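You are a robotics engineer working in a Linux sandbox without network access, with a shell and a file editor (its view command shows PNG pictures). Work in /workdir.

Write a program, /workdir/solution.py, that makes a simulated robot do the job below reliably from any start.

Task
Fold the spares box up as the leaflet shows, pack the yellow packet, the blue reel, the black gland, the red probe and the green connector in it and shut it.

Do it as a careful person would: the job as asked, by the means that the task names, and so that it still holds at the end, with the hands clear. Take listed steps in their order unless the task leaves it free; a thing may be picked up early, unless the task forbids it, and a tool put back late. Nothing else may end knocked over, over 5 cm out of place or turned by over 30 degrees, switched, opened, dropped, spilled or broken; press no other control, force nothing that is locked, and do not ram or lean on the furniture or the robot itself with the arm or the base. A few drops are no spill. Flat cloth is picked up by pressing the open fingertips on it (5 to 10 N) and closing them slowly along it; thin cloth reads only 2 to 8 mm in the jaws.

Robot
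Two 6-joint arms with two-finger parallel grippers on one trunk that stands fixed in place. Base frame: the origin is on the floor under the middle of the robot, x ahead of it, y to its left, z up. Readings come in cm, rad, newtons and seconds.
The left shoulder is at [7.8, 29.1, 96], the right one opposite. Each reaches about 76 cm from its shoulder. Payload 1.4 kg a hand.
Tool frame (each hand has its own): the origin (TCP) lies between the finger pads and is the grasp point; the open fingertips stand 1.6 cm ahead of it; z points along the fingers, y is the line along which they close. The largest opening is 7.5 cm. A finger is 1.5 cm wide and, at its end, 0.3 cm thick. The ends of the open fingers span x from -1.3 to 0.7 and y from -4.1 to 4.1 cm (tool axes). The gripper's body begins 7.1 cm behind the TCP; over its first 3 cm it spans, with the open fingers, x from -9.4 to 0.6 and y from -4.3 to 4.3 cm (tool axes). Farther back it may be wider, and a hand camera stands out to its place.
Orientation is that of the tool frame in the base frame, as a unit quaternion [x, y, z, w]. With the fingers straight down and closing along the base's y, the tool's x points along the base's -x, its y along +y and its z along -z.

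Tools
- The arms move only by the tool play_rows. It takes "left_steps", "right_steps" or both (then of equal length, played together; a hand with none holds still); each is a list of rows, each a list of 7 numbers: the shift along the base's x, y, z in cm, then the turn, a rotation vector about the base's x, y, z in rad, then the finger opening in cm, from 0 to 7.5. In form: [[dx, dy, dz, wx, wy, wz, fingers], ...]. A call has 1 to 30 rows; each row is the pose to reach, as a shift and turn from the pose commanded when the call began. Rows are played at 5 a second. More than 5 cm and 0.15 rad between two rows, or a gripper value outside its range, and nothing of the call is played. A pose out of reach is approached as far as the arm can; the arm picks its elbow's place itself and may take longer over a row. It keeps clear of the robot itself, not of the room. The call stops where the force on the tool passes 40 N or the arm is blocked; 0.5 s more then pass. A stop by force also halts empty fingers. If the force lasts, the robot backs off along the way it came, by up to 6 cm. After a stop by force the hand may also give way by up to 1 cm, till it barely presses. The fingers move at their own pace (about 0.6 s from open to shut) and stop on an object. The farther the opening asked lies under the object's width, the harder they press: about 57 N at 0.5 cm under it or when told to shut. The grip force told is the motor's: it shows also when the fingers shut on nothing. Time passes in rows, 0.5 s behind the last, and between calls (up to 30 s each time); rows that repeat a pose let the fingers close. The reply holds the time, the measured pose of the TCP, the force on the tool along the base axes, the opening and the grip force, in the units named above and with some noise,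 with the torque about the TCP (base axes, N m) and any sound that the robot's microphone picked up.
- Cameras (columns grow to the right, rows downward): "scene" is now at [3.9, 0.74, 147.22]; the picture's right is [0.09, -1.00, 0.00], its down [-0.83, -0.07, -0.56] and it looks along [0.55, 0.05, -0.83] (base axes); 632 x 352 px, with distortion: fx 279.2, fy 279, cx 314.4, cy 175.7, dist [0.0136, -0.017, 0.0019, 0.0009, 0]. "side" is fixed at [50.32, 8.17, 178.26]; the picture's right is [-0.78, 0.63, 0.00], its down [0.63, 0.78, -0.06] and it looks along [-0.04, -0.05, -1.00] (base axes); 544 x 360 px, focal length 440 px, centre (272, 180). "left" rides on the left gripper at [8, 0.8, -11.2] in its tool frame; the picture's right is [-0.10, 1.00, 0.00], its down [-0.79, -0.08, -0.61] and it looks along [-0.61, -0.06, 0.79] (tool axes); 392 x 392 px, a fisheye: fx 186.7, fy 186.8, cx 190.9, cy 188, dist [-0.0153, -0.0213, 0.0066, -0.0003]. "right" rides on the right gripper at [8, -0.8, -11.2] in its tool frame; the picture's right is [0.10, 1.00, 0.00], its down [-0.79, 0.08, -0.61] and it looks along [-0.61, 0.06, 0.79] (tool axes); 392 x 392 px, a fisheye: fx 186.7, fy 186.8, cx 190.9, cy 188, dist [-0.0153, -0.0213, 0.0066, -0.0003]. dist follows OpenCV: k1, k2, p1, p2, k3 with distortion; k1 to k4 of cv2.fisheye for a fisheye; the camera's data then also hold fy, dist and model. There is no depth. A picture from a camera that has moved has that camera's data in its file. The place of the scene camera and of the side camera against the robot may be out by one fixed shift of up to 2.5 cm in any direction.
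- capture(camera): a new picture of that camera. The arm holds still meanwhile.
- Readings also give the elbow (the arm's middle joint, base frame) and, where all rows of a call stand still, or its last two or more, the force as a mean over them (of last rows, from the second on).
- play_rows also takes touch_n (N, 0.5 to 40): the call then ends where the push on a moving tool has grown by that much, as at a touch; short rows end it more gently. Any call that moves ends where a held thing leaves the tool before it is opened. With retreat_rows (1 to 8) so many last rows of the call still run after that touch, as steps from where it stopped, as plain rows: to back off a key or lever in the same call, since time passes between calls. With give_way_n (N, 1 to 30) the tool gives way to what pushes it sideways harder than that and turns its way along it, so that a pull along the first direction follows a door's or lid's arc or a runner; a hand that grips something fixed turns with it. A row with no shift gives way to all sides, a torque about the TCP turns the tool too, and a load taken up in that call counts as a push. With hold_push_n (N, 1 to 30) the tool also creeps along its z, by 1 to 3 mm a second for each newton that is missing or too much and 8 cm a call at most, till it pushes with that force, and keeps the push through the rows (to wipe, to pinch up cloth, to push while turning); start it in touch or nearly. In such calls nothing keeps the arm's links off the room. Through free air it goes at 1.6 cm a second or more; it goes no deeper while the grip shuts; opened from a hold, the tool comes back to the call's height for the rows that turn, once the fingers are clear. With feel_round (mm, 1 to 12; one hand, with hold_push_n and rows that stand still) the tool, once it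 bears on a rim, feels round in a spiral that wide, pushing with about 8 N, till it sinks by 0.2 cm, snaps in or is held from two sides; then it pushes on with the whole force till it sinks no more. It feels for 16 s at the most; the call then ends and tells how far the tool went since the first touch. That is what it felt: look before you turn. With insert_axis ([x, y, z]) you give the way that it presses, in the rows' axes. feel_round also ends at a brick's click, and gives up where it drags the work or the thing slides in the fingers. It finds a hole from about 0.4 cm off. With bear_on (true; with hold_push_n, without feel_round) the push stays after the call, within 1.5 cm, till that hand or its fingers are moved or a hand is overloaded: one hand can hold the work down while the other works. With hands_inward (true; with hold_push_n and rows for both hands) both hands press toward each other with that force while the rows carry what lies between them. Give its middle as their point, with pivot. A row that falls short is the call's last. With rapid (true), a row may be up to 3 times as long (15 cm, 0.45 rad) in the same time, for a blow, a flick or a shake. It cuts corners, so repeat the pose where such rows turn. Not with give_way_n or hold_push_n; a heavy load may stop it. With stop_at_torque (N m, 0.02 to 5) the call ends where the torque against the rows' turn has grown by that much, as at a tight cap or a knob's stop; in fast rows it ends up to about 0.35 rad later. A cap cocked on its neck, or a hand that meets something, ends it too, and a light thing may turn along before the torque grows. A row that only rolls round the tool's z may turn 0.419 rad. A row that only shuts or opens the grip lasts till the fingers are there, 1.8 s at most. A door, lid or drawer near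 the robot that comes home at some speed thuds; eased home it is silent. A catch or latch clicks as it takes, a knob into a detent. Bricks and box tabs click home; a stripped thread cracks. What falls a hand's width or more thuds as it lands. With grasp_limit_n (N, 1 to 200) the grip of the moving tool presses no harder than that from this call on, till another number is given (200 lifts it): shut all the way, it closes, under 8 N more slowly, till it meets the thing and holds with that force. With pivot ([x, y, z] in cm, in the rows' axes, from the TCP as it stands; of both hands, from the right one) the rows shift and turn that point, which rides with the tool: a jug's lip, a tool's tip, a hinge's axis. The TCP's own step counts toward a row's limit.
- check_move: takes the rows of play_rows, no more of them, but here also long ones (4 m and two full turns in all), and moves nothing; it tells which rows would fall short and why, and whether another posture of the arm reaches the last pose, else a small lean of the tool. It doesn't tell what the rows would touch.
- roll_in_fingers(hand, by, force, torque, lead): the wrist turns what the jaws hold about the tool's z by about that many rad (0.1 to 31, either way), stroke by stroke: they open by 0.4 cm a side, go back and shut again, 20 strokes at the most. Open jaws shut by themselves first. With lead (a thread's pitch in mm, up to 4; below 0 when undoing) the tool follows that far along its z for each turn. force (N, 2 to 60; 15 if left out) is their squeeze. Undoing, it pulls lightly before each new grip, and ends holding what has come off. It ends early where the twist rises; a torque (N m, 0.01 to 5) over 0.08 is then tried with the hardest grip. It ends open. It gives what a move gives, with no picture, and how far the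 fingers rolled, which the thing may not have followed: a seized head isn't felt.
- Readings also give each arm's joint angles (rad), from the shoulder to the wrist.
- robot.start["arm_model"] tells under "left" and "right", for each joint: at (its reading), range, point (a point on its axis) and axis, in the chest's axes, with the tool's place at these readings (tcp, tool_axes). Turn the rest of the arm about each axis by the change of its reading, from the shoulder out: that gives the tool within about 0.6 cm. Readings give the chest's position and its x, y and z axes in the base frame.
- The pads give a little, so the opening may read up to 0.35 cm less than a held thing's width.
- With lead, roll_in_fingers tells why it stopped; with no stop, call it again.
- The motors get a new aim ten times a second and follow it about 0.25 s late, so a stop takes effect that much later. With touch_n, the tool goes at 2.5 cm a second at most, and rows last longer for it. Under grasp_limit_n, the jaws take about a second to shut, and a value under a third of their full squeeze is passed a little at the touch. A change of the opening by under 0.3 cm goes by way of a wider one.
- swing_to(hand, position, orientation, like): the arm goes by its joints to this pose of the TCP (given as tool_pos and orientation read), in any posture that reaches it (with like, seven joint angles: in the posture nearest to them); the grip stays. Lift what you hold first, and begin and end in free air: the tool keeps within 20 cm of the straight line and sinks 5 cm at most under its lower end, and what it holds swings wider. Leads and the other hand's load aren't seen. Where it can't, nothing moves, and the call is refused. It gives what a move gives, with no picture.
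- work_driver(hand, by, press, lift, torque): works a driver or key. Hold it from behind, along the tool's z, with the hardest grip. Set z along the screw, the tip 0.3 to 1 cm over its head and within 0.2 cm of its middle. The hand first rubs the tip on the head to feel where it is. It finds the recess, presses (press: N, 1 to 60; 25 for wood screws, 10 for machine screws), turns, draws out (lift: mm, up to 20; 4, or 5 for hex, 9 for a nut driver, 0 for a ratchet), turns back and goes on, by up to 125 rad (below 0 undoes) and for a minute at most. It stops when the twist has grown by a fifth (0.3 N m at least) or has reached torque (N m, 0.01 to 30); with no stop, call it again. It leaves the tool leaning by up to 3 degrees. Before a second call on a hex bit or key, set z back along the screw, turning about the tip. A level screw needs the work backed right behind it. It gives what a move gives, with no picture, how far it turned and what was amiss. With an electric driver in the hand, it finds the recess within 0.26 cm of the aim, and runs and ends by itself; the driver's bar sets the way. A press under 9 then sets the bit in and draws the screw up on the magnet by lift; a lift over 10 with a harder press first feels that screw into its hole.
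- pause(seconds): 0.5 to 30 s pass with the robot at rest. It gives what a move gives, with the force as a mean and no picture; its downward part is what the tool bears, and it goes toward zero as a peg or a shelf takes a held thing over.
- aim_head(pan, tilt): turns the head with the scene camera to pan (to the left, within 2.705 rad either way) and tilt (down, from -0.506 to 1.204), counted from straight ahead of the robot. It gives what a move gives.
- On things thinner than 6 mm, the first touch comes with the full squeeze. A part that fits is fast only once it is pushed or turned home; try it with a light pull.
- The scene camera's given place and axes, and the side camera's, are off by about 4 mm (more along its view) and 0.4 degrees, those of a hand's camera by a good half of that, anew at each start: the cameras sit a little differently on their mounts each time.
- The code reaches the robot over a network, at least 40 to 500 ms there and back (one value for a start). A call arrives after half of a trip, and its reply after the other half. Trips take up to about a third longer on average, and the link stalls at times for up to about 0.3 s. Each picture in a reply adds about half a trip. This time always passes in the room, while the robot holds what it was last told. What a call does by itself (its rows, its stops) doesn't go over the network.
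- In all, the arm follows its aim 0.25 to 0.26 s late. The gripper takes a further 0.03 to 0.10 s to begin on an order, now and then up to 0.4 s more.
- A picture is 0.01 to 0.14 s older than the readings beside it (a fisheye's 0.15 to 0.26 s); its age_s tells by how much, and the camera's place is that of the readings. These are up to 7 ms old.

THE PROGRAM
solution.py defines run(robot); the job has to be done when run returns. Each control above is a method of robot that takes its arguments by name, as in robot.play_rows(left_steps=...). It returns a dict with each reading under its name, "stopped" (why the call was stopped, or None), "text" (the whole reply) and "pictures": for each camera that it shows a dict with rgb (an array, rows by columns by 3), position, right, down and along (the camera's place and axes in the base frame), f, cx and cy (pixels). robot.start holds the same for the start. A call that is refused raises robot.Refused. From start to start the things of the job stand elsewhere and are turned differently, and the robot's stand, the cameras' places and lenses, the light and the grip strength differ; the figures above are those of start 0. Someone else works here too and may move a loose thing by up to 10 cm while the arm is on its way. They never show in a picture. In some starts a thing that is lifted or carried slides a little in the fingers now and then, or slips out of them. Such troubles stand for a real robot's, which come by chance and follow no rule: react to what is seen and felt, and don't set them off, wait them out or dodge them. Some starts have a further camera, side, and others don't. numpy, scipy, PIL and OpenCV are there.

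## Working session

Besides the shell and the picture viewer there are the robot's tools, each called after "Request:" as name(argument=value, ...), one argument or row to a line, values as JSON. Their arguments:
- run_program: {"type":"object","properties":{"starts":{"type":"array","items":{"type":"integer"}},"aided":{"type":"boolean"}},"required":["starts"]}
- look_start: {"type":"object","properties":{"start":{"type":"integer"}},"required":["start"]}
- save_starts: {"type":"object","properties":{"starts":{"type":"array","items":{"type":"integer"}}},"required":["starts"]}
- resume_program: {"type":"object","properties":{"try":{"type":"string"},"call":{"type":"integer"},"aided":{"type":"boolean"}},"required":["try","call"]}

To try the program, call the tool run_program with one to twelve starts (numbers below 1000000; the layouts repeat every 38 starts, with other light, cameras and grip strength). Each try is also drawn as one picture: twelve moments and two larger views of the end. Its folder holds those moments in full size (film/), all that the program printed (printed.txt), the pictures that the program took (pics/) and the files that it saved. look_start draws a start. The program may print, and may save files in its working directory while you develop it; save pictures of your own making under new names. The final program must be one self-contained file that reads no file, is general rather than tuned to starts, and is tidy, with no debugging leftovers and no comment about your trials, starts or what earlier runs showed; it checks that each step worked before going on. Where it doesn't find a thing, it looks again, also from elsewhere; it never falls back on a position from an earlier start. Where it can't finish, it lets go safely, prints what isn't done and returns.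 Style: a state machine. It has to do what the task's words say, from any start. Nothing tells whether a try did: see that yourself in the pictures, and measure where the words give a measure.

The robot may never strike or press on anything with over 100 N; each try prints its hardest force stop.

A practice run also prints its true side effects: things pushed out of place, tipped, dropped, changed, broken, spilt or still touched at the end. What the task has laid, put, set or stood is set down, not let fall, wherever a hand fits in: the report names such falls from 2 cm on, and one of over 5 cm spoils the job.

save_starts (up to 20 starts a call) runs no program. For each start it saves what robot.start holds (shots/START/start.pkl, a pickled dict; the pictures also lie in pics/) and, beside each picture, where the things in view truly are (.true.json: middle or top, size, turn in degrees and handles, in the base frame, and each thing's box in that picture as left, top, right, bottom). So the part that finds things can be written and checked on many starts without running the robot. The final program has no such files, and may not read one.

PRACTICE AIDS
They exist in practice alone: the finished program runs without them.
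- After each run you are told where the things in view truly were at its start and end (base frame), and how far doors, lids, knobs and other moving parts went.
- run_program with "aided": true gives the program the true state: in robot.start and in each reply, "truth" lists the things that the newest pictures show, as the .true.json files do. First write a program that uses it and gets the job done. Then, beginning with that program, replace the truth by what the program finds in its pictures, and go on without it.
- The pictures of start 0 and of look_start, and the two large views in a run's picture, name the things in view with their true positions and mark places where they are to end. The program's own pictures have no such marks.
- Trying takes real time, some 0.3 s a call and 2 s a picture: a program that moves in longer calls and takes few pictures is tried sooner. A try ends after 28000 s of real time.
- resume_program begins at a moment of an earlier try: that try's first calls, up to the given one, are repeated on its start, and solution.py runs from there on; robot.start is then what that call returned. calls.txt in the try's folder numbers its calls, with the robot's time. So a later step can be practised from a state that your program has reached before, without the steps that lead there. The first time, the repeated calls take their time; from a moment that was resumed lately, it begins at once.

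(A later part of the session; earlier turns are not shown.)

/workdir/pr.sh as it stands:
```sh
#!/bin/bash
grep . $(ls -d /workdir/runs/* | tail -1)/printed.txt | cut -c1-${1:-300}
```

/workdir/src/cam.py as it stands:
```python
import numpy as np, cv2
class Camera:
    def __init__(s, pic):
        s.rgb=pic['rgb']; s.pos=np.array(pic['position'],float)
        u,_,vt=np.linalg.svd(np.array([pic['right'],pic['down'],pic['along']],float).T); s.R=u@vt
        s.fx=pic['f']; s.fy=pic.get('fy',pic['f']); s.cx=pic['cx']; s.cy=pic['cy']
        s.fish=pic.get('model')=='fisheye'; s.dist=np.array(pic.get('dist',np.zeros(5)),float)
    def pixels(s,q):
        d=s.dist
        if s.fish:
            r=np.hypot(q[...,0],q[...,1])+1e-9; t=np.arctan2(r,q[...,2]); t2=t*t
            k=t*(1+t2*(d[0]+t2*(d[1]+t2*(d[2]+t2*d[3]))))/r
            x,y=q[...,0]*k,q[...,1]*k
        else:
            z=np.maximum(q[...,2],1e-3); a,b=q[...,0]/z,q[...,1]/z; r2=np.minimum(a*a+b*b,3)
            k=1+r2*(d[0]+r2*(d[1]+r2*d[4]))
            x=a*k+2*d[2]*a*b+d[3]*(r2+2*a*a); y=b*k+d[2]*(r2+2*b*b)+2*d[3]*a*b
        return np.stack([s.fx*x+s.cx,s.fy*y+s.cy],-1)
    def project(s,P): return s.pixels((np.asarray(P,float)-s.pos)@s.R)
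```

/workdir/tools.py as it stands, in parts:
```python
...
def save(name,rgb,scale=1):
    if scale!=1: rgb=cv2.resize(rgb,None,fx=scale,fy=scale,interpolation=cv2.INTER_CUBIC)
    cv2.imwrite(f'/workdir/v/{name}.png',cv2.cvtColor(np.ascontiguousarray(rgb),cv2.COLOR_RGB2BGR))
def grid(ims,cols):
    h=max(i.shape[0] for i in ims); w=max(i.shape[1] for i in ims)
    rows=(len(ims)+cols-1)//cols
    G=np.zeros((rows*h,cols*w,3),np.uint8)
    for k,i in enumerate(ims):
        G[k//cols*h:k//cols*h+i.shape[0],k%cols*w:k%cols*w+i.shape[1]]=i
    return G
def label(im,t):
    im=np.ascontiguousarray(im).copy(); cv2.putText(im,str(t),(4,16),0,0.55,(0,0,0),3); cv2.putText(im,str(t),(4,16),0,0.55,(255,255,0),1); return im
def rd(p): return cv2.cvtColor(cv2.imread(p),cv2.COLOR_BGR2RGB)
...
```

```bash
cd /workdir; cat src/geo.py src/rig.py
```

```text
import numpy as np, cv2
from scipy.spatial.transform import Rotation as Rot
X_,Y_,Z_=np.eye(3)
def V(*a): return np.array(a,float)
def unit(v): return np.asarray(v,float)/np.linalg.norm(v)
def turn(axis,deg): return Rot.from_rotvec(unit(axis)*np.radians(deg)).as_matrix()
def rotvec(R): return Rot.from_matrix(R).as_rotvec()
def expm(w): return Rot.from_rotvec(w).as_matrix()
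def frame(R=None,p=(0,0,0)):
    T=np.eye(4); T[:3,3]=p
    if R is not None: T[:3,:3]=R
    return T
def inv(T): return frame(T[:3,:3].T,-T[:3,:3].T@T[:3,3])
def app(T,P): return np.asarray(P,float)@T[:3,:3].T+T[:3,3]
def about(p,axis,deg):
    R=turn(axis,deg); p=np.asarray(p,float); return frame(R,p-R@p)
def blend(A,B,t): return frame(expm(rotvec(B[:3,:3]@A[:3,:3].T)*t)@A[:3,:3],A[:3,3]+(B[:3,3]-A[:3,3])*t)
def axes(z,y):
    z=unit(z); y=unit(y-z*np.dot(y,z)); return np.array([np.cross(y,z),y,z]).T
class Kin:
    def __init__(s,m,chest):
        k=[0,1,3,4,5,6]
        s.at=np.array(m['at'])[k]; s.rng=np.array(m['range'])[k]
        s.pt=app(chest,np.array(m['point'])[k]); s.ax=np.array([unit(a) for a in np.array(m['axis'])[k]])@chest[:3,:3].T
        u,_,vt=np.linalg.svd(np.array(m['tool_axes']).T); s.T0=chest@frame(u@vt,m['tcp'])
        s.K=[np.cross(np.eye(3),a) for a in s.ax]
    def fk(s,q,full=False):
        R=np.eye(3); p=np.zeros(3); P=[];A=[]
        for i in range(6):
            P.append(R@s.pt[i]+p); A.append(R@s.ax[i])
            d=q[i]-s.at[i]; K=s.K[i]; Ri=np.eye(3)+np.sin(d)*K+(1-np.cos(d))*K@K
            p=p+R@(s.pt[i]-Ri@s.pt[i]); R=R@Ri
        T=frame(R,p)@s.T0
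        if not full: return T
        P=np.array(P);A=np.array(A)
        return T,np.vstack([np.cross(A,T[:3,3]-P).T,A.T]),P
    def ik(s,T,q=None):
        q=(s.at if q is None else q).copy(); W=V(1,1,1,20,20,20)
        for _ in range(40):
            C,J,_=s.fk(q,True); e=np.r_[T[:3,3]-C[:3,3],rotvec(T[:3,:3]@C[:3,:3].T)]*W
            if np.linalg.norm(e)<0.01: break
            J=J*W[:,None]; d=np.linalg.solve(J.T@J+0.3*np.eye(6),J.T@e)
            q=np.clip(q+d*min(1,0.4/np.abs(d).max()),s.rng[:,0],s.rng[:,1])
        return q,np.linalg.norm(e)
SIDE={'left':1,'right':-1}
LOW=V(-2.583,-1.536,0.035,-1.536,0.035,-2.059); HIGH=V(3.019,2.059,3.054,1.536,3.107,2.059)
def aik(h,T):
    "closed form; T (...,4,4) -> q (...,6), margin in cm"
    sg=SIDE[h]; x,z,p=T[...,:3,0],T[...,:3,2],T[...,:3,3]
    W=p-16.63*z-4.4*x-V(6,30*sg,96); az=np.arctan2(W[...,1],W[...,0]); c,s=np.cos(az),np.sin(az)
    zr,zt=z[...,0]*c+z[...,1]*s,z[...,1]*c-z[...,0]*s
    phi=np.arctan2(-z[...,2],zr); phi=np.where(phi<-np.pi/2,phi+2*np.pi,phi)
    r=np.hypot(W[...,0],W[...,1])-2-7.4*np.cos(phi); v=W[...,2]+7.4*np.sin(phi); d=np.hypot(r,v)
    bend=np.arccos(np.clip((d*d-26.4**2-25.22**2)/(2*26.4*25.22),-1,1))
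    q2=np.pi/2-np.arctan2(v,r)-np.arctan2(25.22*np.sin(bend),26.4+25.22*np.cos(bend)); q3=bend+0.2402
    n=np.stack([np.sin(phi)*c,np.sin(phi)*s,np.cos(phi)],-1)
    q6=-sg*np.arctan2((T[...,:3,1]*n).sum(-1),-(x*n).sum(-1))
    q=np.stack([-sg*az,q2,q3,phi+np.pi/2-q2-q3,np.pi/2+sg*np.arcsin(np.clip(zt,-1,1)),q6],-1)
    return q,np.minimum(51.62-d,15*np.minimum(q-LOW,HIGH-q).min(-1))
import numpy as np, pickle, os
from geo import *
from cam import *
np.set_printoptions(precision=2,suppress=True,linewidth=170)
KQ=V(80,80,80,10,10,10)
FLEX=np.radians([.15,.04,.06,.48,.48,.48])
TIP=V(.15,0,1.58)
OTHER={'left':'right','right':'left'}
def place(p,R,at=TIP): return frame(R,np.asarray(p,float)-R@at)
def lean(az,tilt=0,roll=0,side=0):
    return turn(Z_,az)@turn(Y_,-tilt)@turn(X_,side)@turn(Z_,roll)@np.diag([-1.,1,-1])
def sind(a): return np.sin(np.radians(a))
def cosd(a): return np.cos(np.radians(a))
class Way:
    def __init__(s,T=None,gap=None,push=None,at=TIP): s.T,s.gap,s.push,s.at=T,gap,push,at
def way(p,R,gap=None,push=None,at=TIP): return Way(place(p,R,at),gap,push,at)
BODY=np.array([[x,y,z] for x in (-9.4,.6) for y in (-4.3,4.3) for z in (-7.1,-10)]+[[-4.4+3*a,3*b,-16.6] for a,b in ((1,0),(-1,0),(0,1),(0,-1))])
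class Arm:
    def __init__(s,rig,name,model):
        s.rig,s.name=rig,name; s.kin=Kin(model,frame(None,(0,0,96))); s.dq=np.zeros(6); s.mount=np.eye(4); s.trim=np.zeros(6)
        s.cmd=s.read(); s.grip=min(7.5,s.gap)
    def get(s,k): return s.rig.st[s.name+'_'+k]
    @property
    def gap(s): return s.get('finger_gap')
    def read(s): return frame(Rot.from_quat(s.get('orientation')).as_matrix(),s.get('tool_pos'))
    def joints(s,T): return aik(s.name,inv(s.base)@T)[0]
    def offset(s,T,d):
        q=aik(s.name,T)[0]; return s.kin.fk(q+d)@inv(s.kin.fk(q))@T
    def error(s,q,push=np.zeros(3),at=TIP):
        T,J,P=s.kin.fk(q,True); A=J[3:].T
        loads=[(1,(P[1]+P[2])/2,-14.7*Z_),(2,(P[2]+P[3])/2,-9.8*Z_),(3,P[4],-7.8*Z_),(5,app(T,(-3,0,-10)),-8.8*Z_),(5,app(T,at),-push)]
        tq=sum((A*np.cross(p-P,F)).sum(1)*(np.arange(6)<=j) for j,p,F in loads)/100
        return s.dq+FLEX*tq
    def pose(s,push=np.zeros(3)):
        T=s.read(); return s.base@s.offset(T,s.error(aik(s.name,T)[0],push))
    def point(s,at=TIP,push=np.zeros(3)): return app(s.pose(push),at)
    def aim(s,w):
        d=s.trim-s.error(s.joints(w.T),np.zeros(3) if w.push is None else w.push,w.at)
        if w.push is not None:
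            J=s.kin.fk(s.joints(w.T),True)[1]; d=d+J.T@np.r_[w.push,np.cross(w.T[:3,:3]@w.at,w.push)]/100/KQ
        return s.offset(inv(s.base)@w.T,d)
    def margin(s,ways):
        T=np.array([inv(s.base)@w.T for w in ways]+[s.aim(w) for w in ways if w.push is not None and w.push.any()]); q,m=aik(s.name,T); m=np.minimum(m,15*np.minimum(q-s.dq-LOW,HIGH-q+s.dq).min(-1))
        P=np.einsum('nij,kj->nki',T[:,:3,:3],BODY)+T[:,None,:3,3]
        m=np.minimum(m,np.maximum(P[...,0]-16.5,P[...,2]-90).min(-1))
        return m.min()
    def go(s,*ways,**kw): return s.rig.move({s:ways},**kw)
    def settle(s,w,**kw):
        s.go(w,hold=1,**kw)
        for k in range(4):
            T=s.pose()
            if np.linalg.norm(app(T,w.at)-app(w.T,w.at))<.15 and np.linalg.norm(rotvec(T[:3,:3]@w.T[:3,:3].T))<.02: break
            s.trim=np.clip(s.trim+.8*(s.joints(w.T)-s.joints(T)),-.04,.04); s.go(w,hold=1)
    def travel(s,w,height=86):
        s.trim=np.zeros(6)
        def raised(T):
            return frame(None,(0,0,max(0,height-app(T,TIP)[2])))@T
        def near(T):
            for k in range(12):
                if s.margin([Way(T)])>.7: break
                d=unit(V(6,30*SIDE[s.name],0)-T[:3,3]*V(1,1,0))
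                T=frame(expm(np.cross(Z_,d)*.05),T[:3,3])@frame(T[:3,:3])
            return T
        A,B=near(raised(s.pose())),near(raised(w.T)); a,b=s.joints(A),s.joints(B); n=int(np.abs(a-b).max()/.25)+1
        mid=[]
        for t in np.arange(1,n)/n:
            T=s.base@s.kin.fk(a+(b-a)*t); mid.append(Way(near(raised(T))))
        return s.go(Way(A),*mid,Way(B,w.gap),w,step=4,rot=.14)
class Rig:
    def __init__(s,robot,key):
        s.r=robot; s.st=dict(robot.start); s.T={}; s.take(robot.start)
        m=robot.start.get('arm_model') or pickle.load(open('/workdir/shots/0/start.pkl','rb'))['arm_model']
        s.left,s.right=[Arm(s,h,m[h]) for h in ('left','right')]; s.arms=(s.left,s.right)
        dq,mount,base=pickle.load(open('/workdir/cal/%s.pkl'%key,'rb'))
        for a in s.arms: a.dq,a.mount,a.base=dq[a.name],mount[a.name],base[a.name]
        if robot.start['clock']>0:
            r=robot.play_rows(left_steps=[[0,0,0,0,0,0,s.left.grip]],right_steps=[[0,0,0,0,0,0,s.right.grip]]); s.take(r)
    def take(s,r):
        s.st.update(r); s.fresh=set()
        for t in r.get('truth',[]): s.T[t['name']]=t; s.fresh.add(t['name'])
        return r
    def move(s,paths,step=3.0,rot=0.13,hold=0,**kw):
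        seq={a:[] for a in paths}; cur={a:(a.cmd,a.grip) for a in paths}
        for k in range(max(map(len,paths.values()))):
            nxt={}
            for a,p in paths.items():
                w=p[min(k,len(p)-1)]; nxt[a]=(cur[a][0] if w.T is None else a.aim(w),cur[a][1] if w.gap is None else w.gap)
            n=int(max(max(np.linalg.norm(nxt[a][0][:3,3]-cur[a][0][:3,3])/step,np.linalg.norm(rotvec(nxt[a][0][:3,:3]@cur[a][0][:3,:3].T))/rot) for a in paths)-1e-6)+1
            for a in paths: seq[a]+=[(blend(cur[a][0],nxt[a][0],i/n),nxt[a][1]) for i in range(1,n+1)]
            cur=nxt
        for a in seq: seq[a]+=seq[a][-1:]*hold
        for i in range(0,len(seq[a]),30):
            rows={a.name+'_steps':[[*map(float,T[:3,3]-a.cmd[:3,3]),*map(float,rotvec(T[:3,:3]@a.cmd[:3,:3].T)),float(np.clip(g,0,7.5))] for T,g in q[i:i+30]] for a,q in seq.items()}
            r=s.take(s.r.play_rows(**rows,**kw))
            for a,q in seq.items(): a.cmd,a.grip=q[i:i+30][-1]
            odd=[k+': '+str(v) for k,v in r.items() if 'reach' in k or 'sound' in k or 'hear' in k or 'micro' in k]
            if odd: print(' !',str(odd).split('can: ')[-1][:70],end='')
            if r['stopped'] or any('reach' in k for k in r):
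                if r['stopped'] and 'touch_n' not in kw: print(' STOP:',r['stopped'].split('): ')[-1][:40],end='')
                for a in seq: a.cmd=a.read()
                return False
        return True
    def snap(s,c): return s.take(s.r.capture(camera=c))['pictures'][c]
    def box(s):
        b=s.T['spares box']; yaw=b['yaw']; c=V(*b['centre']); e=[]
        for n,Y in (('lid flap',25.57),('lid',12.27),('inner wall',-12.93)):
            t=s.T.get('spares box '+n)
            if t and t['name'] in s.fresh:
                d=turn(Z_,-yaw)@(V(*t['pivot'])-c)
                if abs(d[1]-Y)<.3: e.append((-d[0]/Y,Y*Y))
        if e: yaw+=np.clip(np.degrees(sum(a*w for a,w in e)/(60+sum(w for a,w in e))),-.5,.5)
        return frame(turn(Z_,yaw),(c[0],c[1],72.0))
    def now(s,n): return s.T['spares box '+n]['now']
    def angles(s):
        b=s.T['spares box']
        return ' '.join('%s=%.0f'%(''.join(w[0] for w in n.split()[2:]).upper(),t['now']) for n,t in sorted(s.T.items()) if 'now' in t and n in s.fresh and abs(t['now'])>1.5)+' box %s %s t%s'%(b['centre'],b['yaw'],b['tilt'])
    def watch(s,*names):
        for c in ('side','scene','left','right'):
            if all('spares box '+n in s.fresh for n in names): return
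            s.snap(c)
```

```bash
cd /workdir; cat src/ops.py; cat solution.py
```

```text
from rig import *
class Crease:
    def __init__(s,g,arms,name,hinge,out,L,along=(0,),top=53):
        s.g,s.arms,s.name,s.hinge,s.out,s.L,s.along,s.top=g,arms,name,V(*hinge,0),V(*out,0),L,along,top
        best=-99
        for arm in arms:
            for s.u in along:
                for s.sg in (1,-1):
                    for s.lean in (0,-10,10,-20):
                        s.locate(); m=arm.margin([s.W(a,gap,F,z,x) for a,gap,F,z,x in ((0,7,0,6,-1),(-3.5,7,21,.3,-1),(25,5,16,.3,-1),(top,4,12,.3,-2),(top,1,12,.3,-1),(36,1,14,.3,-4.5),(top,4,0,2,-2))])
                        v=min(m,2)-abs(s.lean)*.03-abs(s.u)*.05
                        if v>best: best=v; pick=(arm,s.u,s.sg,s.lean,m)
        s.arm,s.u,s.sg,s.lean,m=pick; s.locate(); print(name,s.arm.name,pick[1:])
    def locate(s):
        B=s.g.box(); s.H=app(B,s.hinge+np.cross(Z_,s.out)*s.u); s.o=B[:3,:3]@s.out
    def R(s,a): return axes(s.o*sind(a)-Z_*cosd(a),s.sg*s.o)@turn(Y_,s.lean*max(a,0)/s.top)
    def at(s,gap): return V(.15-.55*np.sign(s.lean),-s.sg*(gap/2+.15),1.58)
    def W(s,a,gap,F=0,z=.28,x=-.4,cmd=None):
        return way(s.H+s.o*x+Z_*z,s.R(a),gap if cmd is None else cmd,-Z_*F,s.at(gap))
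    def rep(s,t,F=0):
        p=s.arm.point(s.at(s.arm.gap),-Z_*F)-s.H; y=s.arm.pose(-Z_*F)[:3,1]*s.sg
        print(' %s(%.2f %.2f a%.0f g%.2f f%.0f)>%.0f'%(t,p@s.o,p[2],np.degrees(np.arcsin(y[2])),s.arm.gap,s.arm.get('finger_force'),s.g.now(s.name)),end='')
    def stroke(s,tilt,th=0,first=False):
        W=s.W; arm=s.arm; s.locate(); w=s.L*cosd(max(0,th-8))+1.2; a0=-3.5 if th<25 else 0; x=-.3
        if first: arm.travel(W(a0,w,0,6,x))
        arm.go(W(a0,w,0,6,x),W(a0,w,0,3.5,x)); arm.settle(W(a0,w,0,1.3,x)); s.g.watch(s.name)
        arm.go(W(a0,w,0,1,x),W(a0,w,0,-.3,x),hold=1,step=.4); s.rep('touch',arm.get('force')[2])
        p=arm.point(s.at(w),-Z_*arm.get('force')[2]); s.H[2]=p[2]-.28; x=(p-s.H)@s.o
        arm.go(W(a0,w,14,x=x),step=.6)
        arm.go(W(a0,s.L*cosd(th)+.2,14,x=x,cmd=0),hold=3+int(th/15),grasp_limit_n=7); s.rep('grip',14); w=arm.gap
        arm.go(W(a0*.7,w,22,x=x,cmd=0)); arm.go(W(a0*.7,w,22,x=x,cmd=0),hold=1,grasp_limit_n=12); w=arm.gap
        arm.go(*[W(a,w,22-a/5,x=x,cmd=0) for a in np.linspace(0,tilt,4)[1:]],rot=.1); s.rep('up',12)
        if arm.gap<s.L*.7:
            arm.go(W(tilt,arm.gap*.5,12,x=x,cmd=0),hold=3,grasp_limit_n=25); s.rep('squeeze',12)
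        w=arm.gap; held=arm.get('finger_force')>3 and w>.12; arm.trim=np.zeros(6)
        arm.go(W(tilt,w+.4,3),W(tilt,w+2,0,.9,-.3),W(tilt,w+2,0,3,-2),W(tilt*.5,w+2,0,7,-2),hold=1); print(' rest',s.g.now(s.name))
        return tilt+np.degrees(np.arccos(min(1,max(0,w+.3*(w>1)-.25*(w<=1))/s.L))) if held else 0
    def bend(s,top,th=45,r0=1.3):
        arm=s.arm; s.locate(); w=min(7.5,s.L*cosd(th-12)+2); mid=V(.15,0,1.58)
        def G(a,x,r,gap,F=0): return way(s.H+Z_*.14+s.o*(x-r*sind(a))+Z_*r*cosd(a),s.R(a),gap,-Z_*F,mid)
        arm.go(G(0,w/2-1,6.5,w)); arm.settle(G(0,w/2-1,r0+1,w)); arm.go(G(0,w/2-1,r0,w))
        arm.go(*[G(0,(w/2-1)*t,r0,w*t) for t in (.75,.5,.25,0)],hold=3,grasp_limit_n=30); s.rep('grip')
        arm.go(*[G(a,0,r0,0,2) for a in np.linspace(0,top,5)[1:]],rot=.1,hold=1); s.rep('bent',2); arm.trim=np.zeros(6)
        arm.go(G(top,0,r0,1.5),G(top*.6,0,r0+1,3),G(top*.3,0,4,4),G(top*.3,0,8,4),hold=1); print(' rest',s.g.now(s.name),s.g.angles())
    def deep(s,tilt,th,dmax=3.5,wait=0):
        W=s.W; arm=s.arm; s.locate(); e=s.L*cosd(max(0,th-8)); d=min(dmax,7.5-e-.7); w=d+e+.7; a0=-3; x=-d
        arm.go(W(a0,w,0,7,x),W(a0,w,0,3.5,x)); arm.settle(W(a0,w,0,1.3,x)); s.g.watch(s.name)
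        arm.go(W(a0,w,0,1,x),W(a0,w,0,-.3,x),hold=1,step=.4); s.rep('touch',arm.get('force')[2])
        p=arm.point(s.at(w),-Z_*arm.get('force')[2]); s.H[2]=p[2]-.28; x=(p-s.H)@s.o
        arm.go(W(a0,w,16,x=x),step=.6)
        arm.go(W(a0,d+s.L*cosd(th),16,x=x,cmd=0),hold=4,grasp_limit_n=7); s.rep('grip',16)
        for a in np.linspace(0,tilt,4)[1:]:
            arm.go(W(a,arm.gap-.3,20-a/8,x=x,cmd=0),rot=.1,grasp_limit_n=10); s.rep('up',15)
        for k in range(8):
            w=arm.gap; n=max(0,w-1.2); arm.go(W(tilt,n,15,x=x),hold=2,grasp_limit_n=25); s.rep('sq',15)
            if arm.gap>w-.25: break
        if wait: s.g.take(s.g.r.pause(seconds=wait)); s.rep('wait',15)
        w=arm.gap; arm.trim=np.zeros(6)
        arm.go(W(tilt,w+1,6,x=x),W(tilt,w+2,0,.6,x),W(tilt,d+3,0,1,x),W(tilt*.5,d+3,0,3,x),W(tilt*.5,d+3,0,7,x),hold=1); print(' rest',s.g.now(s.name),s.g.angles())
    def pull(s,th,tilt=48,wait=0,dmax=9):
        W=s.W; arm=s.arm; L=s.L; s.locate(); e=L*cosd(max(0,th-6)); slack=.9; flat=th<8; deep=th>55
        d=min(dmax,.8 if flat else L+.4 if deep else 2.0,7.55-e-slack); w=d-.15+e+slack; a0=-3.3 if flat else -1.5; F=21 if flat else 19
        if deep: tilt=min(tilt,36)
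        arm.go(W(a0,w,0,7,-d),W(a0,w,0,3.5,-d)); arm.settle(W(a0,w,0,1.2,-d)); s.g.watch(s.name)
        arm.go(W(a0,w,0,-.3,-d),hold=1,step=.5); s.rep('touch',3)
        p=arm.point(s.at(w),-Z_*3)-s.H; s.H[2]+=p[2]-(.4 if flat else .28); x=p@s.o
        arm.go(W(a0,w,F,x=x),step=.6); 
        def span(a,ang): return (d+L*cosd(ang))*cosd(a)+L*sind(ang)*sind(a)-.15 if ang<90+a else d*sind(ang)/sind(ang-a)
        def press(a): return F-(F-11.5)*max(0,a-10)/40
        if deep:
            arm.go(*[W(a,min(w-.3*k-.3,span(a,ang)),press(a),x=x) for k,(a,ang) in enumerate(((3,max(th,70)),(14,85),(25,100),(tilt,122)))],rot=.1,grasp_limit_n=25); s.rep('up',F-4)
        else:
            low=L-.4 if flat else 0
            arm.go(W(a0,span(a0,th),F,x=x,cmd=low),hold=3,grasp_limit_n=7); s.rep('grip',F)
            if flat: arm.go(*[W(a,span(0,0)-.15,F,x=x,cmd=low) for a in (-3,-2.7,-2.4,-2.1,-1.8,-1.5,-1.2,-.8,-.4,0,1,2,3.5)]); s.rep('sweep',F)
            w=arm.gap; d=max(0,w+.15-L*cosd(th)); al=np.degrees(np.arctan2(L*sind(th),d+L*cosd(th)))-a0; ways=[]
            arm.go(W(3.5*flat,w,F,x=x,cmd=low),grasp_limit_n=11)
            for a in np.linspace(3.5,tilt,9)[1:]:
                ang=a+al+np.degrees(np.arcsin(min(1,d*sind(a+al)/L))); ways.append(W(a,span(a,ang),press(a),x=x,cmd=low*.8))
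            arm.go(*ways,rot=.14,step=4,hold=1); s.rep('up',press(tilt)); print(' [%.0f]'%ang,end='')
        if deep or th>30 and arm.gap>1:
            w=arm.gap; n=max(1,int(w/.9)); arm.go(*[W(tilt,w*t,press(tilt),x=x,cmd=w*t if deep else 0) for t in np.linspace(1,.2,n+1)[1:]],W(tilt,w*.2,press(tilt),x=x,cmd=0),hold=3,grasp_limit_n=30); s.rep('sq',press(tilt))
            if wait: s.g.take(s.g.r.pause(seconds=wait)); s.rep('wait',15)
        w=arm.gap; arm.trim=np.zeros(6); x=(arm.point(s.at(w))-s.H)@s.o; wide=min(7.5,max(w+1,3-x))
        arm.go(W(tilt,w,3,x=x,cmd=min(7.5,w+.5)),W(tilt,wide,0,.8,x),W(tilt*.5,wide,0,3,x),W(tilt*.5,wide,0,7,x),hold=1); print(' rest %.0f'%s.g.now(s.name),s.g.angles())
    def make(s,goal=80,wait=0,dmax=9):
        s.arm.travel(s.W(0,7,0,7,-1.5))
        for k in range(7):
            if k and th>55: return
            s.g.watch(s.name); th=s.g.now(s.name)
            if th>goal: return
            s.pull(th,s.top,wait*(th>50),dmax)
    def fold(s,top=56):
        p=s.stroke(s.top,0,True); p=s.stroke(s.top,.57*p-12); s.bend(top)
    def set(s,goal=130):
        th=0
        for k in range(6):
            peak=s.stroke(s.top,th,k==0)
            if peak>goal: return True
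            th=max(th,.57*peak-12)
def drag(g,x,y,yaw):
    B=g.box(); G=frame(turn(Z_,yaw),(x,y,72)); ends=sorted([V(0,-10,.28),V(0,18,.28)],key=lambda p:-app(B,p)[1]); R={}; P={}
    for arm,p in zip(g.arms,ends):
        def make(tilt):
            d=app(B,p)+app(G,p)-2*V(6,30*SIDE[arm.name],0); return [way(app(T,p)+Z_*z,lean(np.degrees(np.arctan2(d[1],d[0])),tilt),0) for T in (B,G) for z in (5,0)]
        W=make(*choose(arm,make,[(t,) for t in (0,10,20,30)],2)); R[arm]=W[0].T[:3,:3]; P[arm]=p; arm.travel(W[0])
    def both(T,z,F=0,drag=0,**kw): g.move({a:[way(app(t,P[a])+Z_*z,R[a],0,-Z_*F+drag*F*unit(app(G,P[a])-app(B,P[a]))) for t in T] for a in g.arms},**kw)
    both([B],1); both([B],-.5,step=.4,grasp_limit_n=200); both([B],0,8,step=.6)
    both([blend(B,G,t) for t in np.linspace(0,1,5)[1:]],0,8,.35,step=1.2); both([G],0,8); both([G],0,0,step=.6); both([G],6)
    print('drag',g.angles())
def park(g,*arms):
    for a in arms or g.arms: a.travel(way((30,30*SIDE[a.name],92),lean(0)))
def choose(arm,make,options,cap=2.5):
    "first option with the best margin"
    best=max(options,key=lambda o:min(cap,arm.margin(make(*o)))); m=arm.margin(make(*best))
    print(' <%s %.1f>'%(best,m),end=''); return best
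def hold(g,arm,p,tilt=30,F=25):
    "press the shut fingertips on the card at p (box frame), leaning away from the other hand"
    B=g.box(); P=app(B,p); away=B[:3,1]*np.sign(B[1,1])*SIDE[arm.name]; z=-Z_*cosd(tilt)-away*sind(tilt)
    def make(roll):
        R=axes(z,np.cross(Z_,away))@turn(Z_,roll); return [way(P+away*2+Z_*8,R,0),way(P+Z_*.8,R,0),way(P,R,0,-Z_*F)]
    W=make(*choose(arm,make,[(r,) for r in (90,-90,60,-60,120,-120,0,180)]))
    arm.travel(W[0]); arm.settle(W[1]); arm.go(Way(frame(None,-Z_*.5)@W[2].T),step=.4); arm.go(W[2],hold=1,step=.4,grasp_limit_n=200); print('  hold',arm.get('force'),app(inv(B),arm.point()))
    return W
def ear(g,arm,sx,sy,top=145,r=4.2,h=3.0,log=0):
    B=g.box(); name='%s %s ear'%('right' if sx>0 else 'left','back' if sy>0 else 'front'); side=name.split()[0]+' side'; g.watch(side,name)
    th=g.now(side)
    def pt(f,r,n,th=90):
        d=V(-sx*sind(f),sy*cosd(f),0); N=V(sx*cosd(f),sy*sind(f),0)
        return app(B,V(sx*(9.15+h*cosd(th)),sy*6.83,h)+d*r+N*n)
    def make(az,tilt):
        rad=pt(70,r,0)-V(6,30*SIDE[arm.name],0); rad[2]=0
        R=turn(B[:3,0],-sy*18)@turn(np.cross(rad,Z_),tilt)@lean(az*SIDE[arm.name])
        W=[way(pt(0,r,2,th)+Z_*4,R,0),way(pt(0,r,2,th),R,0)]+[way(pt(f,r,.7),R,0) for f in np.linspace(0,top,11)]
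        return W+[way(pt(f,r,.9),R,0) for f in np.linspace(top,70,5)[1:]]+[way(pt(70,r,1.2)+Z_*4,R,0)]
    W=make(*choose(arm,make,[(a,t) for t in (0,8,16,24) for a in (70,55,40)],1.5))
    arm.travel(W[0]); arm.go(W[1]); g.watch(side,name)
    for w in (W[2:6],W[6:9],W[9:13]):
        arm.go(*w,step=1.2,hold=1)
        if log: print(g.angles(),app(inv(B),arm.point()),app(inv(B),app(w[-1].T,TIP))); g.snap('scene')
    arm.go(*W[13:],step=1.5); print(name,g.angles())

def carry(g,name,x,y,z=72,yaw=None):
    t=g.T[name]; c=V(*t['centre']); sz=t['size']; az=t['yaw']+(90 if sz[0]<sz[1] else 0); w=min(sz[:2])
    arm=max(g.arms,key=lambda a:c[1]*SIDE[a.name]); P=V(c[0],c[1],72.4); Q=V(x,y,z+.45)
    def make(a,b,tilt): return [way(P+Z_*8,lean(a,tilt),w+2),way(P,lean(a,tilt),w+2),way(Q+Z_*8,lean(b,tilt),0),way(Q,lean(b,tilt),0)]
    W=make(*choose(arm,make,[(az+k,az+k if yaw is None else yaw+m,t) for t in (0,15,30) for k in (0,180) for m in (0,180)],1.5))
    arm.travel(W[0]); arm.settle(Way(frame(None,Z_*2.5)@W[1].T)); arm.go(W[1],step=1.5); arm.go(Way(None,0),hold=3,grasp_limit_n=15); print('  grip',name,arm.gap)
    arm.go(Way(W[0].T)); arm.travel(W[2],80); arm.settle(Way(frame(None,Z_*1.5)@W[3].T)); arm.go(W[3],step=.8,hold=1); arm.go(Way(None,w+1),hold=2); arm.go(Way(W[2].T))
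def front(g,arm):
    B=g.box(); Y=B[:3,1]; g.watch('front wall','inner wall','wall top')
    def make(sg,t0):
        def R(t): return axes(Y*sind(t)-Z_*cosd(t),sg*Y)
        def W(y,z,t,gap=0,F=0): return way(app(B,(0,y,z)),R(t),gap,Y*F,V(.15,sg*(gap/2+.15),1.58))
        A=[W(-20,6,t0),W(-19.5,.6,t0),W(-16.5,.6,t0)]
        L=[W(-7.15-r*cosd(a),.14+r*sind(a),t0*(1-a/180)) for a,r in ((15,9),(30,8.7),(45,8.5),(60,8.5),(75,8.5),(90,8.5))]
        O=[W(-6.8+3.8*sind(a),5.3+3.8*cosd(a),t0/2*max(0,1-a/90),gap) for a,gap in ((25,1.5),(50,3),(75,4.5),(100,5.2),(120,4.6),(140,3.6))]
        S=[W(-5.3,1.8,0,2.4),W(-6.2,1.6,0,1)]
        return A+L+O+S+[W(-5.6,1.6,0,2.5),W(-5.6,8,0,2.5)]
    W=make(*choose(arm,make,[(sg,t) for t in (40,30) for sg in (1,-1)]))
    arm.travel(W[0]); arm.go(W[1],hold=1,step=1.5)
    for k,w in enumerate(W[2:-2]):
        arm.go(w,step=1.2,hold=1); g.snap('side'); g.snap(arm.name); print(k,[round(g.now(n)) for n in ('front wall','wall top','inner wall','left side','right side','left front ear','right front ear')],g.T['spares box']['centre'],arm.get('force'),arm.gap)
    arm.go(Way(None,0),hold=3,grasp_limit_n=40); print('sq',g.angles(),arm.gap)
    arm.go(W[-2],hold=1); arm.go(W[-1]); print('rel',g.angles())

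def shift(g,arm,sx,x,y,yaw,Y=0):
    "move the box by a standing side"
    for k in range(2):
        B=g.box(); G=frame(turn(Z_,yaw),(x,y,72)); E=inv(B)@G
        if np.linalg.norm(E[:3,3])<1.2 and abs(rotvec(E[:3,:3])[2])<.05: return
        def make(sg,tilt):
            R=axes(-Z_,sg*X_)@turn(Y_,tilt); W=lambda T,z,gap,dx=0:way(app(T,(sx*(9.15+dx),Y,z)),T[:3,:3]@R,gap)
            return [W(B,8,5,.7),W(B,2.6,5,.7),W(B,2.6,0,.2)]+[W(blend(B,G,t),2.7,0) for t in (.33,.66,1)]+[W(G,2.6,4,.5),W(G,8,4,.5)]
        W=make(*choose(arm,make,[(sg,t) for t in (0,10,-10,20,-20) for sg in (1,-1)],1.5))
        arm.travel(W[0]); arm.settle(W[1]); arm.go(W[2],hold=4,grasp_limit_n=30); arm.go(*W[3:5],step=1.5); arm.settle(W[5]); arm.go(W[6],hold=2); arm.go(W[7]); print('shift',g.angles())
import sys; sys.path.insert(0,'/workdir/src')
from ops import *
def run(robot):
    g=Rig(robot,33); park(g)
    carry(g,'yellow packet',50,36); park(g); g.snap('side'); drag(g,38,6,187); park(g); g.snap('side')
    c=Crease(g,[g.left],'inner wall',(0,-12.93),(0,-1),4.92,(0,),48); c.make(22,0,.6)
    for n,sx in (('left',-1),('right',1)):
        Crease(g,[g.left],n+' side',(9.15*sx,0),(sx,0),5.1,(0,-2,2,-4,4),48).make(80,5)
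    shift(g,g.left,1,40,1,180); park(g); g.snap('side')
    W=hold(g,g.left,V(0,-4,.28),25)
    ear(g,g.right,-1,1); ear(g,g.right,1,1)
    g.left.go(W[1],W[0]); park(g); g.snap('side')
    W=hold(g,g.right,V(0,2,.28),25)
    ear(g,g.left,-1,-1,log=1); ear(g,g.left,1,-1,log=1)
    front(g,g.left)
    g.right.go(W[1],W[0]); park(g)
    g.snap('side'); print(g.angles()); print('\n'*3000)
```

```bash
cd /workdir; ls runs/044_start33 runs/044_start33/pics | tail -60; ./pr.sh 200 | tail -32; cat tools.py; cat src/cam.py src/blank.py
```

```text
249_left.json
249_left.png
251_side.json
251_side.png
252_left.json
252_left.png
254_side.json
254_side.png
255_left.json
255_left.png
257_side.json
257_side.png
258_left.json
258_left.png
260_side.json
260_side.png
261_left.json
261_left.png
263_side.json
263_side.png
264_left.json
264_left.png
267_side.json
267_side.png
268_left.json
268_left.png
270_side.json
270_side.png
271_left.json
271_left.png
273_side.json
273_side.png
274_left.json
274_left.png
276_side.json
276_side.png
277_left.json
277_left.png
279_side.json
279_side.png
280_left.json
280_left.png
282_side.json
282_side.png
283_left.json
283_left.png
285_side.json
285_side.png
286_left.json
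286_left.png
288_side.json
288_side.png
289_left.json
289_left.png
291_side.json
291_side.png
292_left.json
292_left.png
300_side.json
300_side.png
 touch(-4.29 0.22 a-2 g7.34 f0)>68 up(-4.23 0.21 a35 g3.85 f0)>118 sq(-1.88 1.40 a41 g0.21 f32)>133 wait(-1.89 1.42 a41 g0.21 f33)>133 rest 76 LS=75 RS=76 box [37.8, 4.6, 72.1] -171.0 t0
 <(-1, 0) 6.0>shift IW=28 LS=74 RS=76 box [40.0, 0.9, 72.2] 180.0 t0
 <(90,) 13.4>  hold [0.3, 0.0, 24.0] [ 0.07 -4.36 -0.36]
 <(70, 0) 5.2>left back ear IW=28 LBE=67 LS=72 RS=76 box [40.0, 0.9, 72.1] 180.0 t0
 <(70, 0) 4.1>right back ear IW=28 LS=72 RBE=67 RS=71 box [40.0, 0.9, 72.1] 180.0 t0
 <(-90,) 11.4>  hold [0.3, 0.0, 24.9] [ 0.2   2.41 -0.41]
 <(70, 0) 6.2>IW=28 LBE=67 LFE=35 LS=86 RBE=67 RS=71 box [40.0, 0.9, 72.1] 180.0 t0 [ -7.36 -10.57   2.83] [ -6.77 -10.36   3.  ]
IW=28 LBE=67 LFE=78 LS=79 RBE=67 RS=71 box [40.0, 0.9, 72.1] 180.0 t0 [-5.27 -8.17  2.67] [-4.99 -7.75  3.  ]
IW=28 LBE=67 LFE=129 LS=70 RBE=67 RS=71 box [40.0, 0.9, 72.1] 180.0 t0 [-6.06 -4.13  2.9 ] [-6.17 -3.79  3.  ]
left front ear IW=28 LBE=67 LFE=66 LS=70 RBE=67 RS=71 box [40.0, 0.9, 72.1] 180.0 t0
 <(70, 0) 4.7>IW=28 LBE=67 LS=70 RBE=67 RFE=28 RS=91 box [40.0, 0.9, 72.1] 180.0 t0 [  7.55 -10.55   2.97] [  6.77 -10.36   3.  ]
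IW=28 LBE=67 LS=70 RBE=67 RFE=75 RS=91 box [40.0, 0.9, 72.1] 180.0 t0 [ 5.59 -8.24  2.95] [ 4.99 -7.75  3.  ]
IW=28 LBE=67 LS=70 RBE=67 RFE=130 RS=71 box [40.0, 0.9, 72.1] 180.0 t0 [ 5.79 -3.99  3.05] [ 6.17 -3.79  3.  ]
right front ear IW=28 LBE=67 LS=70 RBE=67 RFE=66 RS=71 box [40.0, 0.9, 72.1] 180.0 t0
 <(-1, 40) 8.8>0 [0, 0, 28, 70, 71, 66, 66] [40.0, 0.9, 72.1] [0.9, -0.3, -0.3] 0.0
1 [4, 2, 32, 70, 71, 66, 66] [40.0, 0.9, 72.1] [1.6, 1.2, -1.4] 0.0
2 [10, 5, 40, 70, 71, 66, 66] [40.0, 0.9, 72.1] [0.4, 0.2, -1.5] 0.0
3 [17, 7, 46, 70, 71, 66, 66] [40.0, 0.9, 72.1] [0.2, 0.7, -2.3] 0.0
4 [30, 7, 46, 70, 71, 66, 66] [40.0, 0.9, 72.1] [-0.5, 2.8, -1.1] 0.0
5 [44, 8, 49, 69, 71, 67, 68] [40.0, 0.9, 72.1] [0.2, 3.6, -0.7] 0.0
6 [56, 9, 53, 66, 71, 73, 73] [40.0, 0.9, 72.1] [-1.5, 2.2, 0.7] 0.0
7 [71, 9, 52, 66, 71, 80, 81] [40.0, 0.9, 72.1] [-1.7, 3.1, 0.3] 1.48
8 [81, 9, 55, 66, 71, 87, 87] [40.0, 0.9, 72.1] [-0.1, 1.0, 2.3] 2.98
9 [91, 9, 56, 68, 71, 104, 103] [40.0, 0.9, 72.1] [-1.2, 0.9, 4.2] 4.48
10 [97, 10, 57, 70, 71, 114, 114] [40.0, 0.9, 72.1] [-1.9, 0.4, 5.7] 5.19
11 [97, 10, 59, 71, 71, 115, 114] [40.0, 0.9, 72.1] [-0.5, 0.2, 8.9] 4.6
12 [97, 11, 62, 73, 71, 117, 116] [40.0, 0.9, 72.1] [-0.2, -2.0, 13.9] 3.59
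13 [97, 11, 64, 73, 71, 117, 117] [40.0, 0.9, 72.1] [-0.3, -1.6, 13.4] 2.45
14 [97, 12, 64, 74, 71, 118, 118] [40.0, 0.9, 72.1] [-2.7, 0.0, 14.8] 1.06
sq FW=96 IW=66 LBE=67 LFE=118 LS=74 RBE=67 RFE=118 WT=12 box [40.0, 0.9, 72.1] 180.0 t0 0.02
rel FW=69 IW=43 LBE=67 LFE=82 LS=72 RBE=67 RFE=82 WT=3 box [40.0, 0.9, 72.1] 180.0 t0
FW=53 IW=38 RBE=67 RFE=75 box [40.0, -0.4, 72.2] -180.0 t0
import pickle, json, numpy as np, cv2, glob
def start(s): return pickle.load(open(f'/workdir/shots/{s}/start.pkl','rb'))
def truth(s):
    T={}
    for f in glob.glob(f'/workdir/shots/{s}/pics/*.true.json'):
        for t in json.load(open(f))['things']: T[t['name']]=t
    return T
def save(name,rgb,scale=1):
    if scale!=1: rgb=cv2.resize(rgb,None,fx=scale,fy=scale,interpolation=cv2.INTER_CUBIC)
    cv2.imwrite(f'/workdir/v/{name}.png',cv2.cvtColor(np.ascontiguousarray(rgb),cv2.COLOR_RGB2BGR))
def grid(ims,cols):
    h=max(i.shape[0] for i in ims); w=max(i.shape[1] for i in ims)
    rows=(len(ims)+cols-1)//cols
    G=np.zeros((rows*h,cols*w,3),np.uint8)
    for k,i in enumerate(ims):
        G[k//cols*h:k//cols*h+i.shape[0],k%cols*w:k%cols*w+i.shape[1]]=i
    return G
def label(im,t):
    im=np.ascontiguousarray(im).copy(); cv2.putText(im,str(t),(4,16),0,0.55,(0,0,0),3); cv2.putText(im,str(t),(4,16),0,0.55,(255,255,0),1); return im
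def rd(p): return cv2.cvtColor(cv2.imread(p),cv2.COLOR_BGR2RGB)
def pic(p):
    d=json.load(open(p[:-4]+'.json')); d={k:(np.array(v) if isinstance(v,list) else v) for k,v in d.items()}; d['rgb']=rd(p); return d
def last(): return sorted(glob.glob('/workdir/runs/*'))[-1]
import numpy as np, cv2
class Camera:
    def __init__(s, pic):
        s.rgb=pic['rgb']; s.pos=np.array(pic['position'],float)
        u,_,vt=np.linalg.svd(np.array([pic['right'],pic['down'],pic['along']],float).T); s.R=u@vt
        s.fx=pic['f']; s.fy=pic.get('fy',pic['f']); s.cx=pic['cx']; s.cy=pic['cy']
        s.fish=pic.get('model')=='fisheye'; s.dist=np.array(pic.get('dist',np.zeros(5)),float)
    def pixels(s,q):
        d=s.dist
        if s.fish:
            r=np.hypot(q[...,0],q[...,1])+1e-9; t=np.arctan2(r,q[...,2]); t2=t*t
            k=t*(1+t2*(d[0]+t2*(d[1]+t2*(d[2]+t2*d[3]))))/r
            x,y=q[...,0]*k,q[...,1]*k
        else:
            z=np.maximum(q[...,2],1e-3); a,b=q[...,0]/z,q[...,1]/z; r2=np.minimum(a*a+b*b,3)
            k=1+r2*(d[0]+r2*(d[1]+r2*d[4]))
            x=a*k+2*d[2]*a*b+d[3]*(r2+2*a*a); y=b*k+d[2]*(r2+2*b*b)+2*d[3]*a*b
        return np.stack([s.fx*x+s.cx,s.fy*y+s.cy],-1)
    def project(s,P): return s.pixels((np.asarray(P,float)-s.pos)@s.R)
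import numpy as np, cv2
from geo import *
from cam import *
HALF=[(0,-17.85),(3.3,-17.85),(3.6,-18.15),(6.6,-18.15),(6.9,-17.85),(8.55,-17.85),(8.85,-12.9),(8.85,-12.3),(9.2,-12.3),None,
      (9.6,-12.8),(13.1,-12.8),(14.05,-11.0),(14.05,-6.83),(14.25,-6.83),(14.25,6.83),(14.05,6.83),(14.05,10.9),(13.1,12.7),(9.6,12.7),None,
      (8.8,13.15),(9.7,13.35),(10.5,13.9),(11.5,15.1),(12.95,17.7),(12.95,23.3),(8.8,24.85),None,(8.15,25.7),(7.0,29.9),(0,29.9)]
def outline(step=0.5,half=HALF):
    P=[];N=[];I=[]
    for sx in (1,-1):
        for k,(a,b) in enumerate(zip(half,half[1:])):
            if a is None or b is None: continue
            a=V(*a);b=V(*b);L=np.linalg.norm(b-a)
            if L<0.9: continue
            t=(b-a)/L;n=max(1,int((L-0.5)/step))
            for u in (np.arange(n)+.5)/n:
                p=a+t*(0.25+u*(L-.5)); P.append([sx*p[0],p[1],0]); N.append([sx*t[1],-t[0],0]); I.append(k)
    return np.array(P),np.array(N),np.array(I)
OP,ON,OI=outline()
def sample(img,uv):
    sh=uv.shape[:-1]; uv=uv.reshape(-1,sh[-1],2).astype(np.float32)
    return cv2.remap(img,uv[...,0]-0.5,uv[...,1]-0.5,cv2.INTER_LINEAR,borderMode=cv2.BORDER_CONSTANT).reshape(sh+img.shape[2:])
def fit_flat(cam,B,ranges=(25,14,8,4,3,2.5),prior=None):
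    img=cv2.GaussianBlur(cam.rgb[...,0].astype(np.float32),(0,0),0.6)
    white=np.percentile(img[img>10],92); B=B.copy()
    for rg in ranges:
        eye=app(inv(B),cam.pos); P=OP.copy(); P[:,2]=np.where(((eye-P)*ON).sum(1)>0,0.0,0.28)
        uv=cam.project(app(B,P)); tg=cam.project(app(B,P+np.cross(Z_,ON)*.05))-uv
        n=np.stack([tg[:,1],-tg[:,0]],1); n/=np.linalg.norm(n,axis=1)[:,None]+1e-9
        n*=np.sign(((cam.project(app(B,P+ON*.05))-uv)*n).sum(1))[:,None]
        t=np.arange(-rg-3,rg+3.01,.25); S=sample(img,uv[:,None]+t[None,:,None]*n[:,None])
        G=(S[:,8:-16]-S[:,16:-8]); inner=S[:,2:-22]; outer=S[:,22:-2]; tt=t[12:-12]
        G=G*(inner>0.6*white)*(outer>0.2*white)*(inner>1.2*outer)
        k=(G*np.exp(-.5*(tt/rg)**2)).argmax(1); r=np.arange(len(k)); ok=(G[r,k]>0.1*white)&(k>0)&(k<len(tt)-1)
        w=np.maximum(G-0.5*G[r,k][:,None],0)*(np.abs(tt-tt[k][:,None])<1.6); off=(w*tt).sum(1)/(w.sum(1)+1e-9)
        if ok.sum()<20: return B,0,None
        goal=uv+n*off[:,None]
        for it in range(5):
            f=lambda d:((cam.project(app(B@frame(expm(d[3:]),d[:3]),P))-goal)*n).sum(1)[ok]
            e=f(np.zeros(6)); J=np.stack([(f(np.eye(6)[i]*1e-4)-e)/1e-4 for i in range(6)],1)
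            w=1/(1+(e/max(.4,rg/(3+it*2)))**2)
            H=J.T@(J*w[:,None])+np.diag([1,1,1,300,300,300.])*(rg*rg/20)
            d=-np.linalg.solve(H,J.T@(w*e)); B=B@frame(expm(d[3:]),d[:3])
    e=((cam.project(app(B,P))-goal)*n).sum(1)
    px=np.abs(((cam.project(app(B,P+ON*.05))-cam.project(app(B,P)))*n).sum(1))/.05
    return B,int((ok&(np.abs(e)<.8)).sum()),dict(e=e,ok=ok,goal=goal,P=P,cm=-e/px)
```

```bash
cd /workdir; ls v | tail -100; cat runs/044_start33/calls.txt | tail -75 | cut -c1-100
```

```text
a.png
g0.png
g12.png
g24.png
g36.png
s0.png
s0leaf.png
s0side.png
187 337.4 s play_rows
188 339.3 s play_rows
189 339.4 s capture
190 340.8 s play_rows
191 340.9 s capture
192 342.5 s play_rows
193 342.6 s capture
194 344.8 s play_rows
195 344.9 s capture
196 345.0 s capture
197 345.1 s capture
198 345.2 s capture
199 348.3 s play_rows
200 349.3 s play_rows
201 351.1 s play_rows
202 351.1 s capture
203 352.6 s play_rows
204 352.6 s capture
205 354.3 s play_rows
206 354.3 s capture
207 356.6 s play_rows
208 361.0 s play_rows
209 362.6 s play_rows
210 364.0 s play_rows
211 364.0 s capture
212 364.1 s capture
213 365.4 s play_rows
214 365.4 s capture
215 365.5 s capture
216 366.9 s play_rows
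217 367.0 s capture
218 367.1 s capture
219 368.5 s play_rows
220 368.6 s capture
221 368.7 s capture
222 370.1 s play_rows
223 370.2 s capture
224 370.3 s capture
225 371.7 s play_rows
226 371.8 s capture
227 371.9 s capture
228 373.1 s play_rows
229 373.1 s capture
230 373.3 s capture
231 374.5 s play_rows
232 374.6 s capture
233 374.7 s capture
234 375.9 s play_rows
235 375.9 s capture
236 376.0 s capture
237 377.3 s play_rows
238 377.3 s capture
239 377.4 s capture
240 378.6 s play_rows
241 378.7 s capture
242 378.8 s capture
243 380.0 s play_rows
244 380.1 s capture
245 380.2 s capture
246 381.2 s play_rows
247 381.3 s capture
248 381.4 s capture
249 382.4 s play_rows
250 382.5 s capture
251 382.6 s capture
252 383.6 s play_rows
253 383.7 s capture
254 383.8 s capture
255 385.4 s play_rows
256 386.4 s play_rows
257 387.6 s play_rows
258 389.5 s play_rows
259 392.3 s play_rows
260 395.3 s play_rows
261 395.4 s capture
```

```bash
cd /workdir; python -c "
from tools import *
fs=sorted(glob.glob('runs/044_start33/pics/*_left.png'))[-9:]
save('a',grid([label(rd(f),f[-12:]) for f in fs],3),1.2)
"
```

```text
(no output)
```

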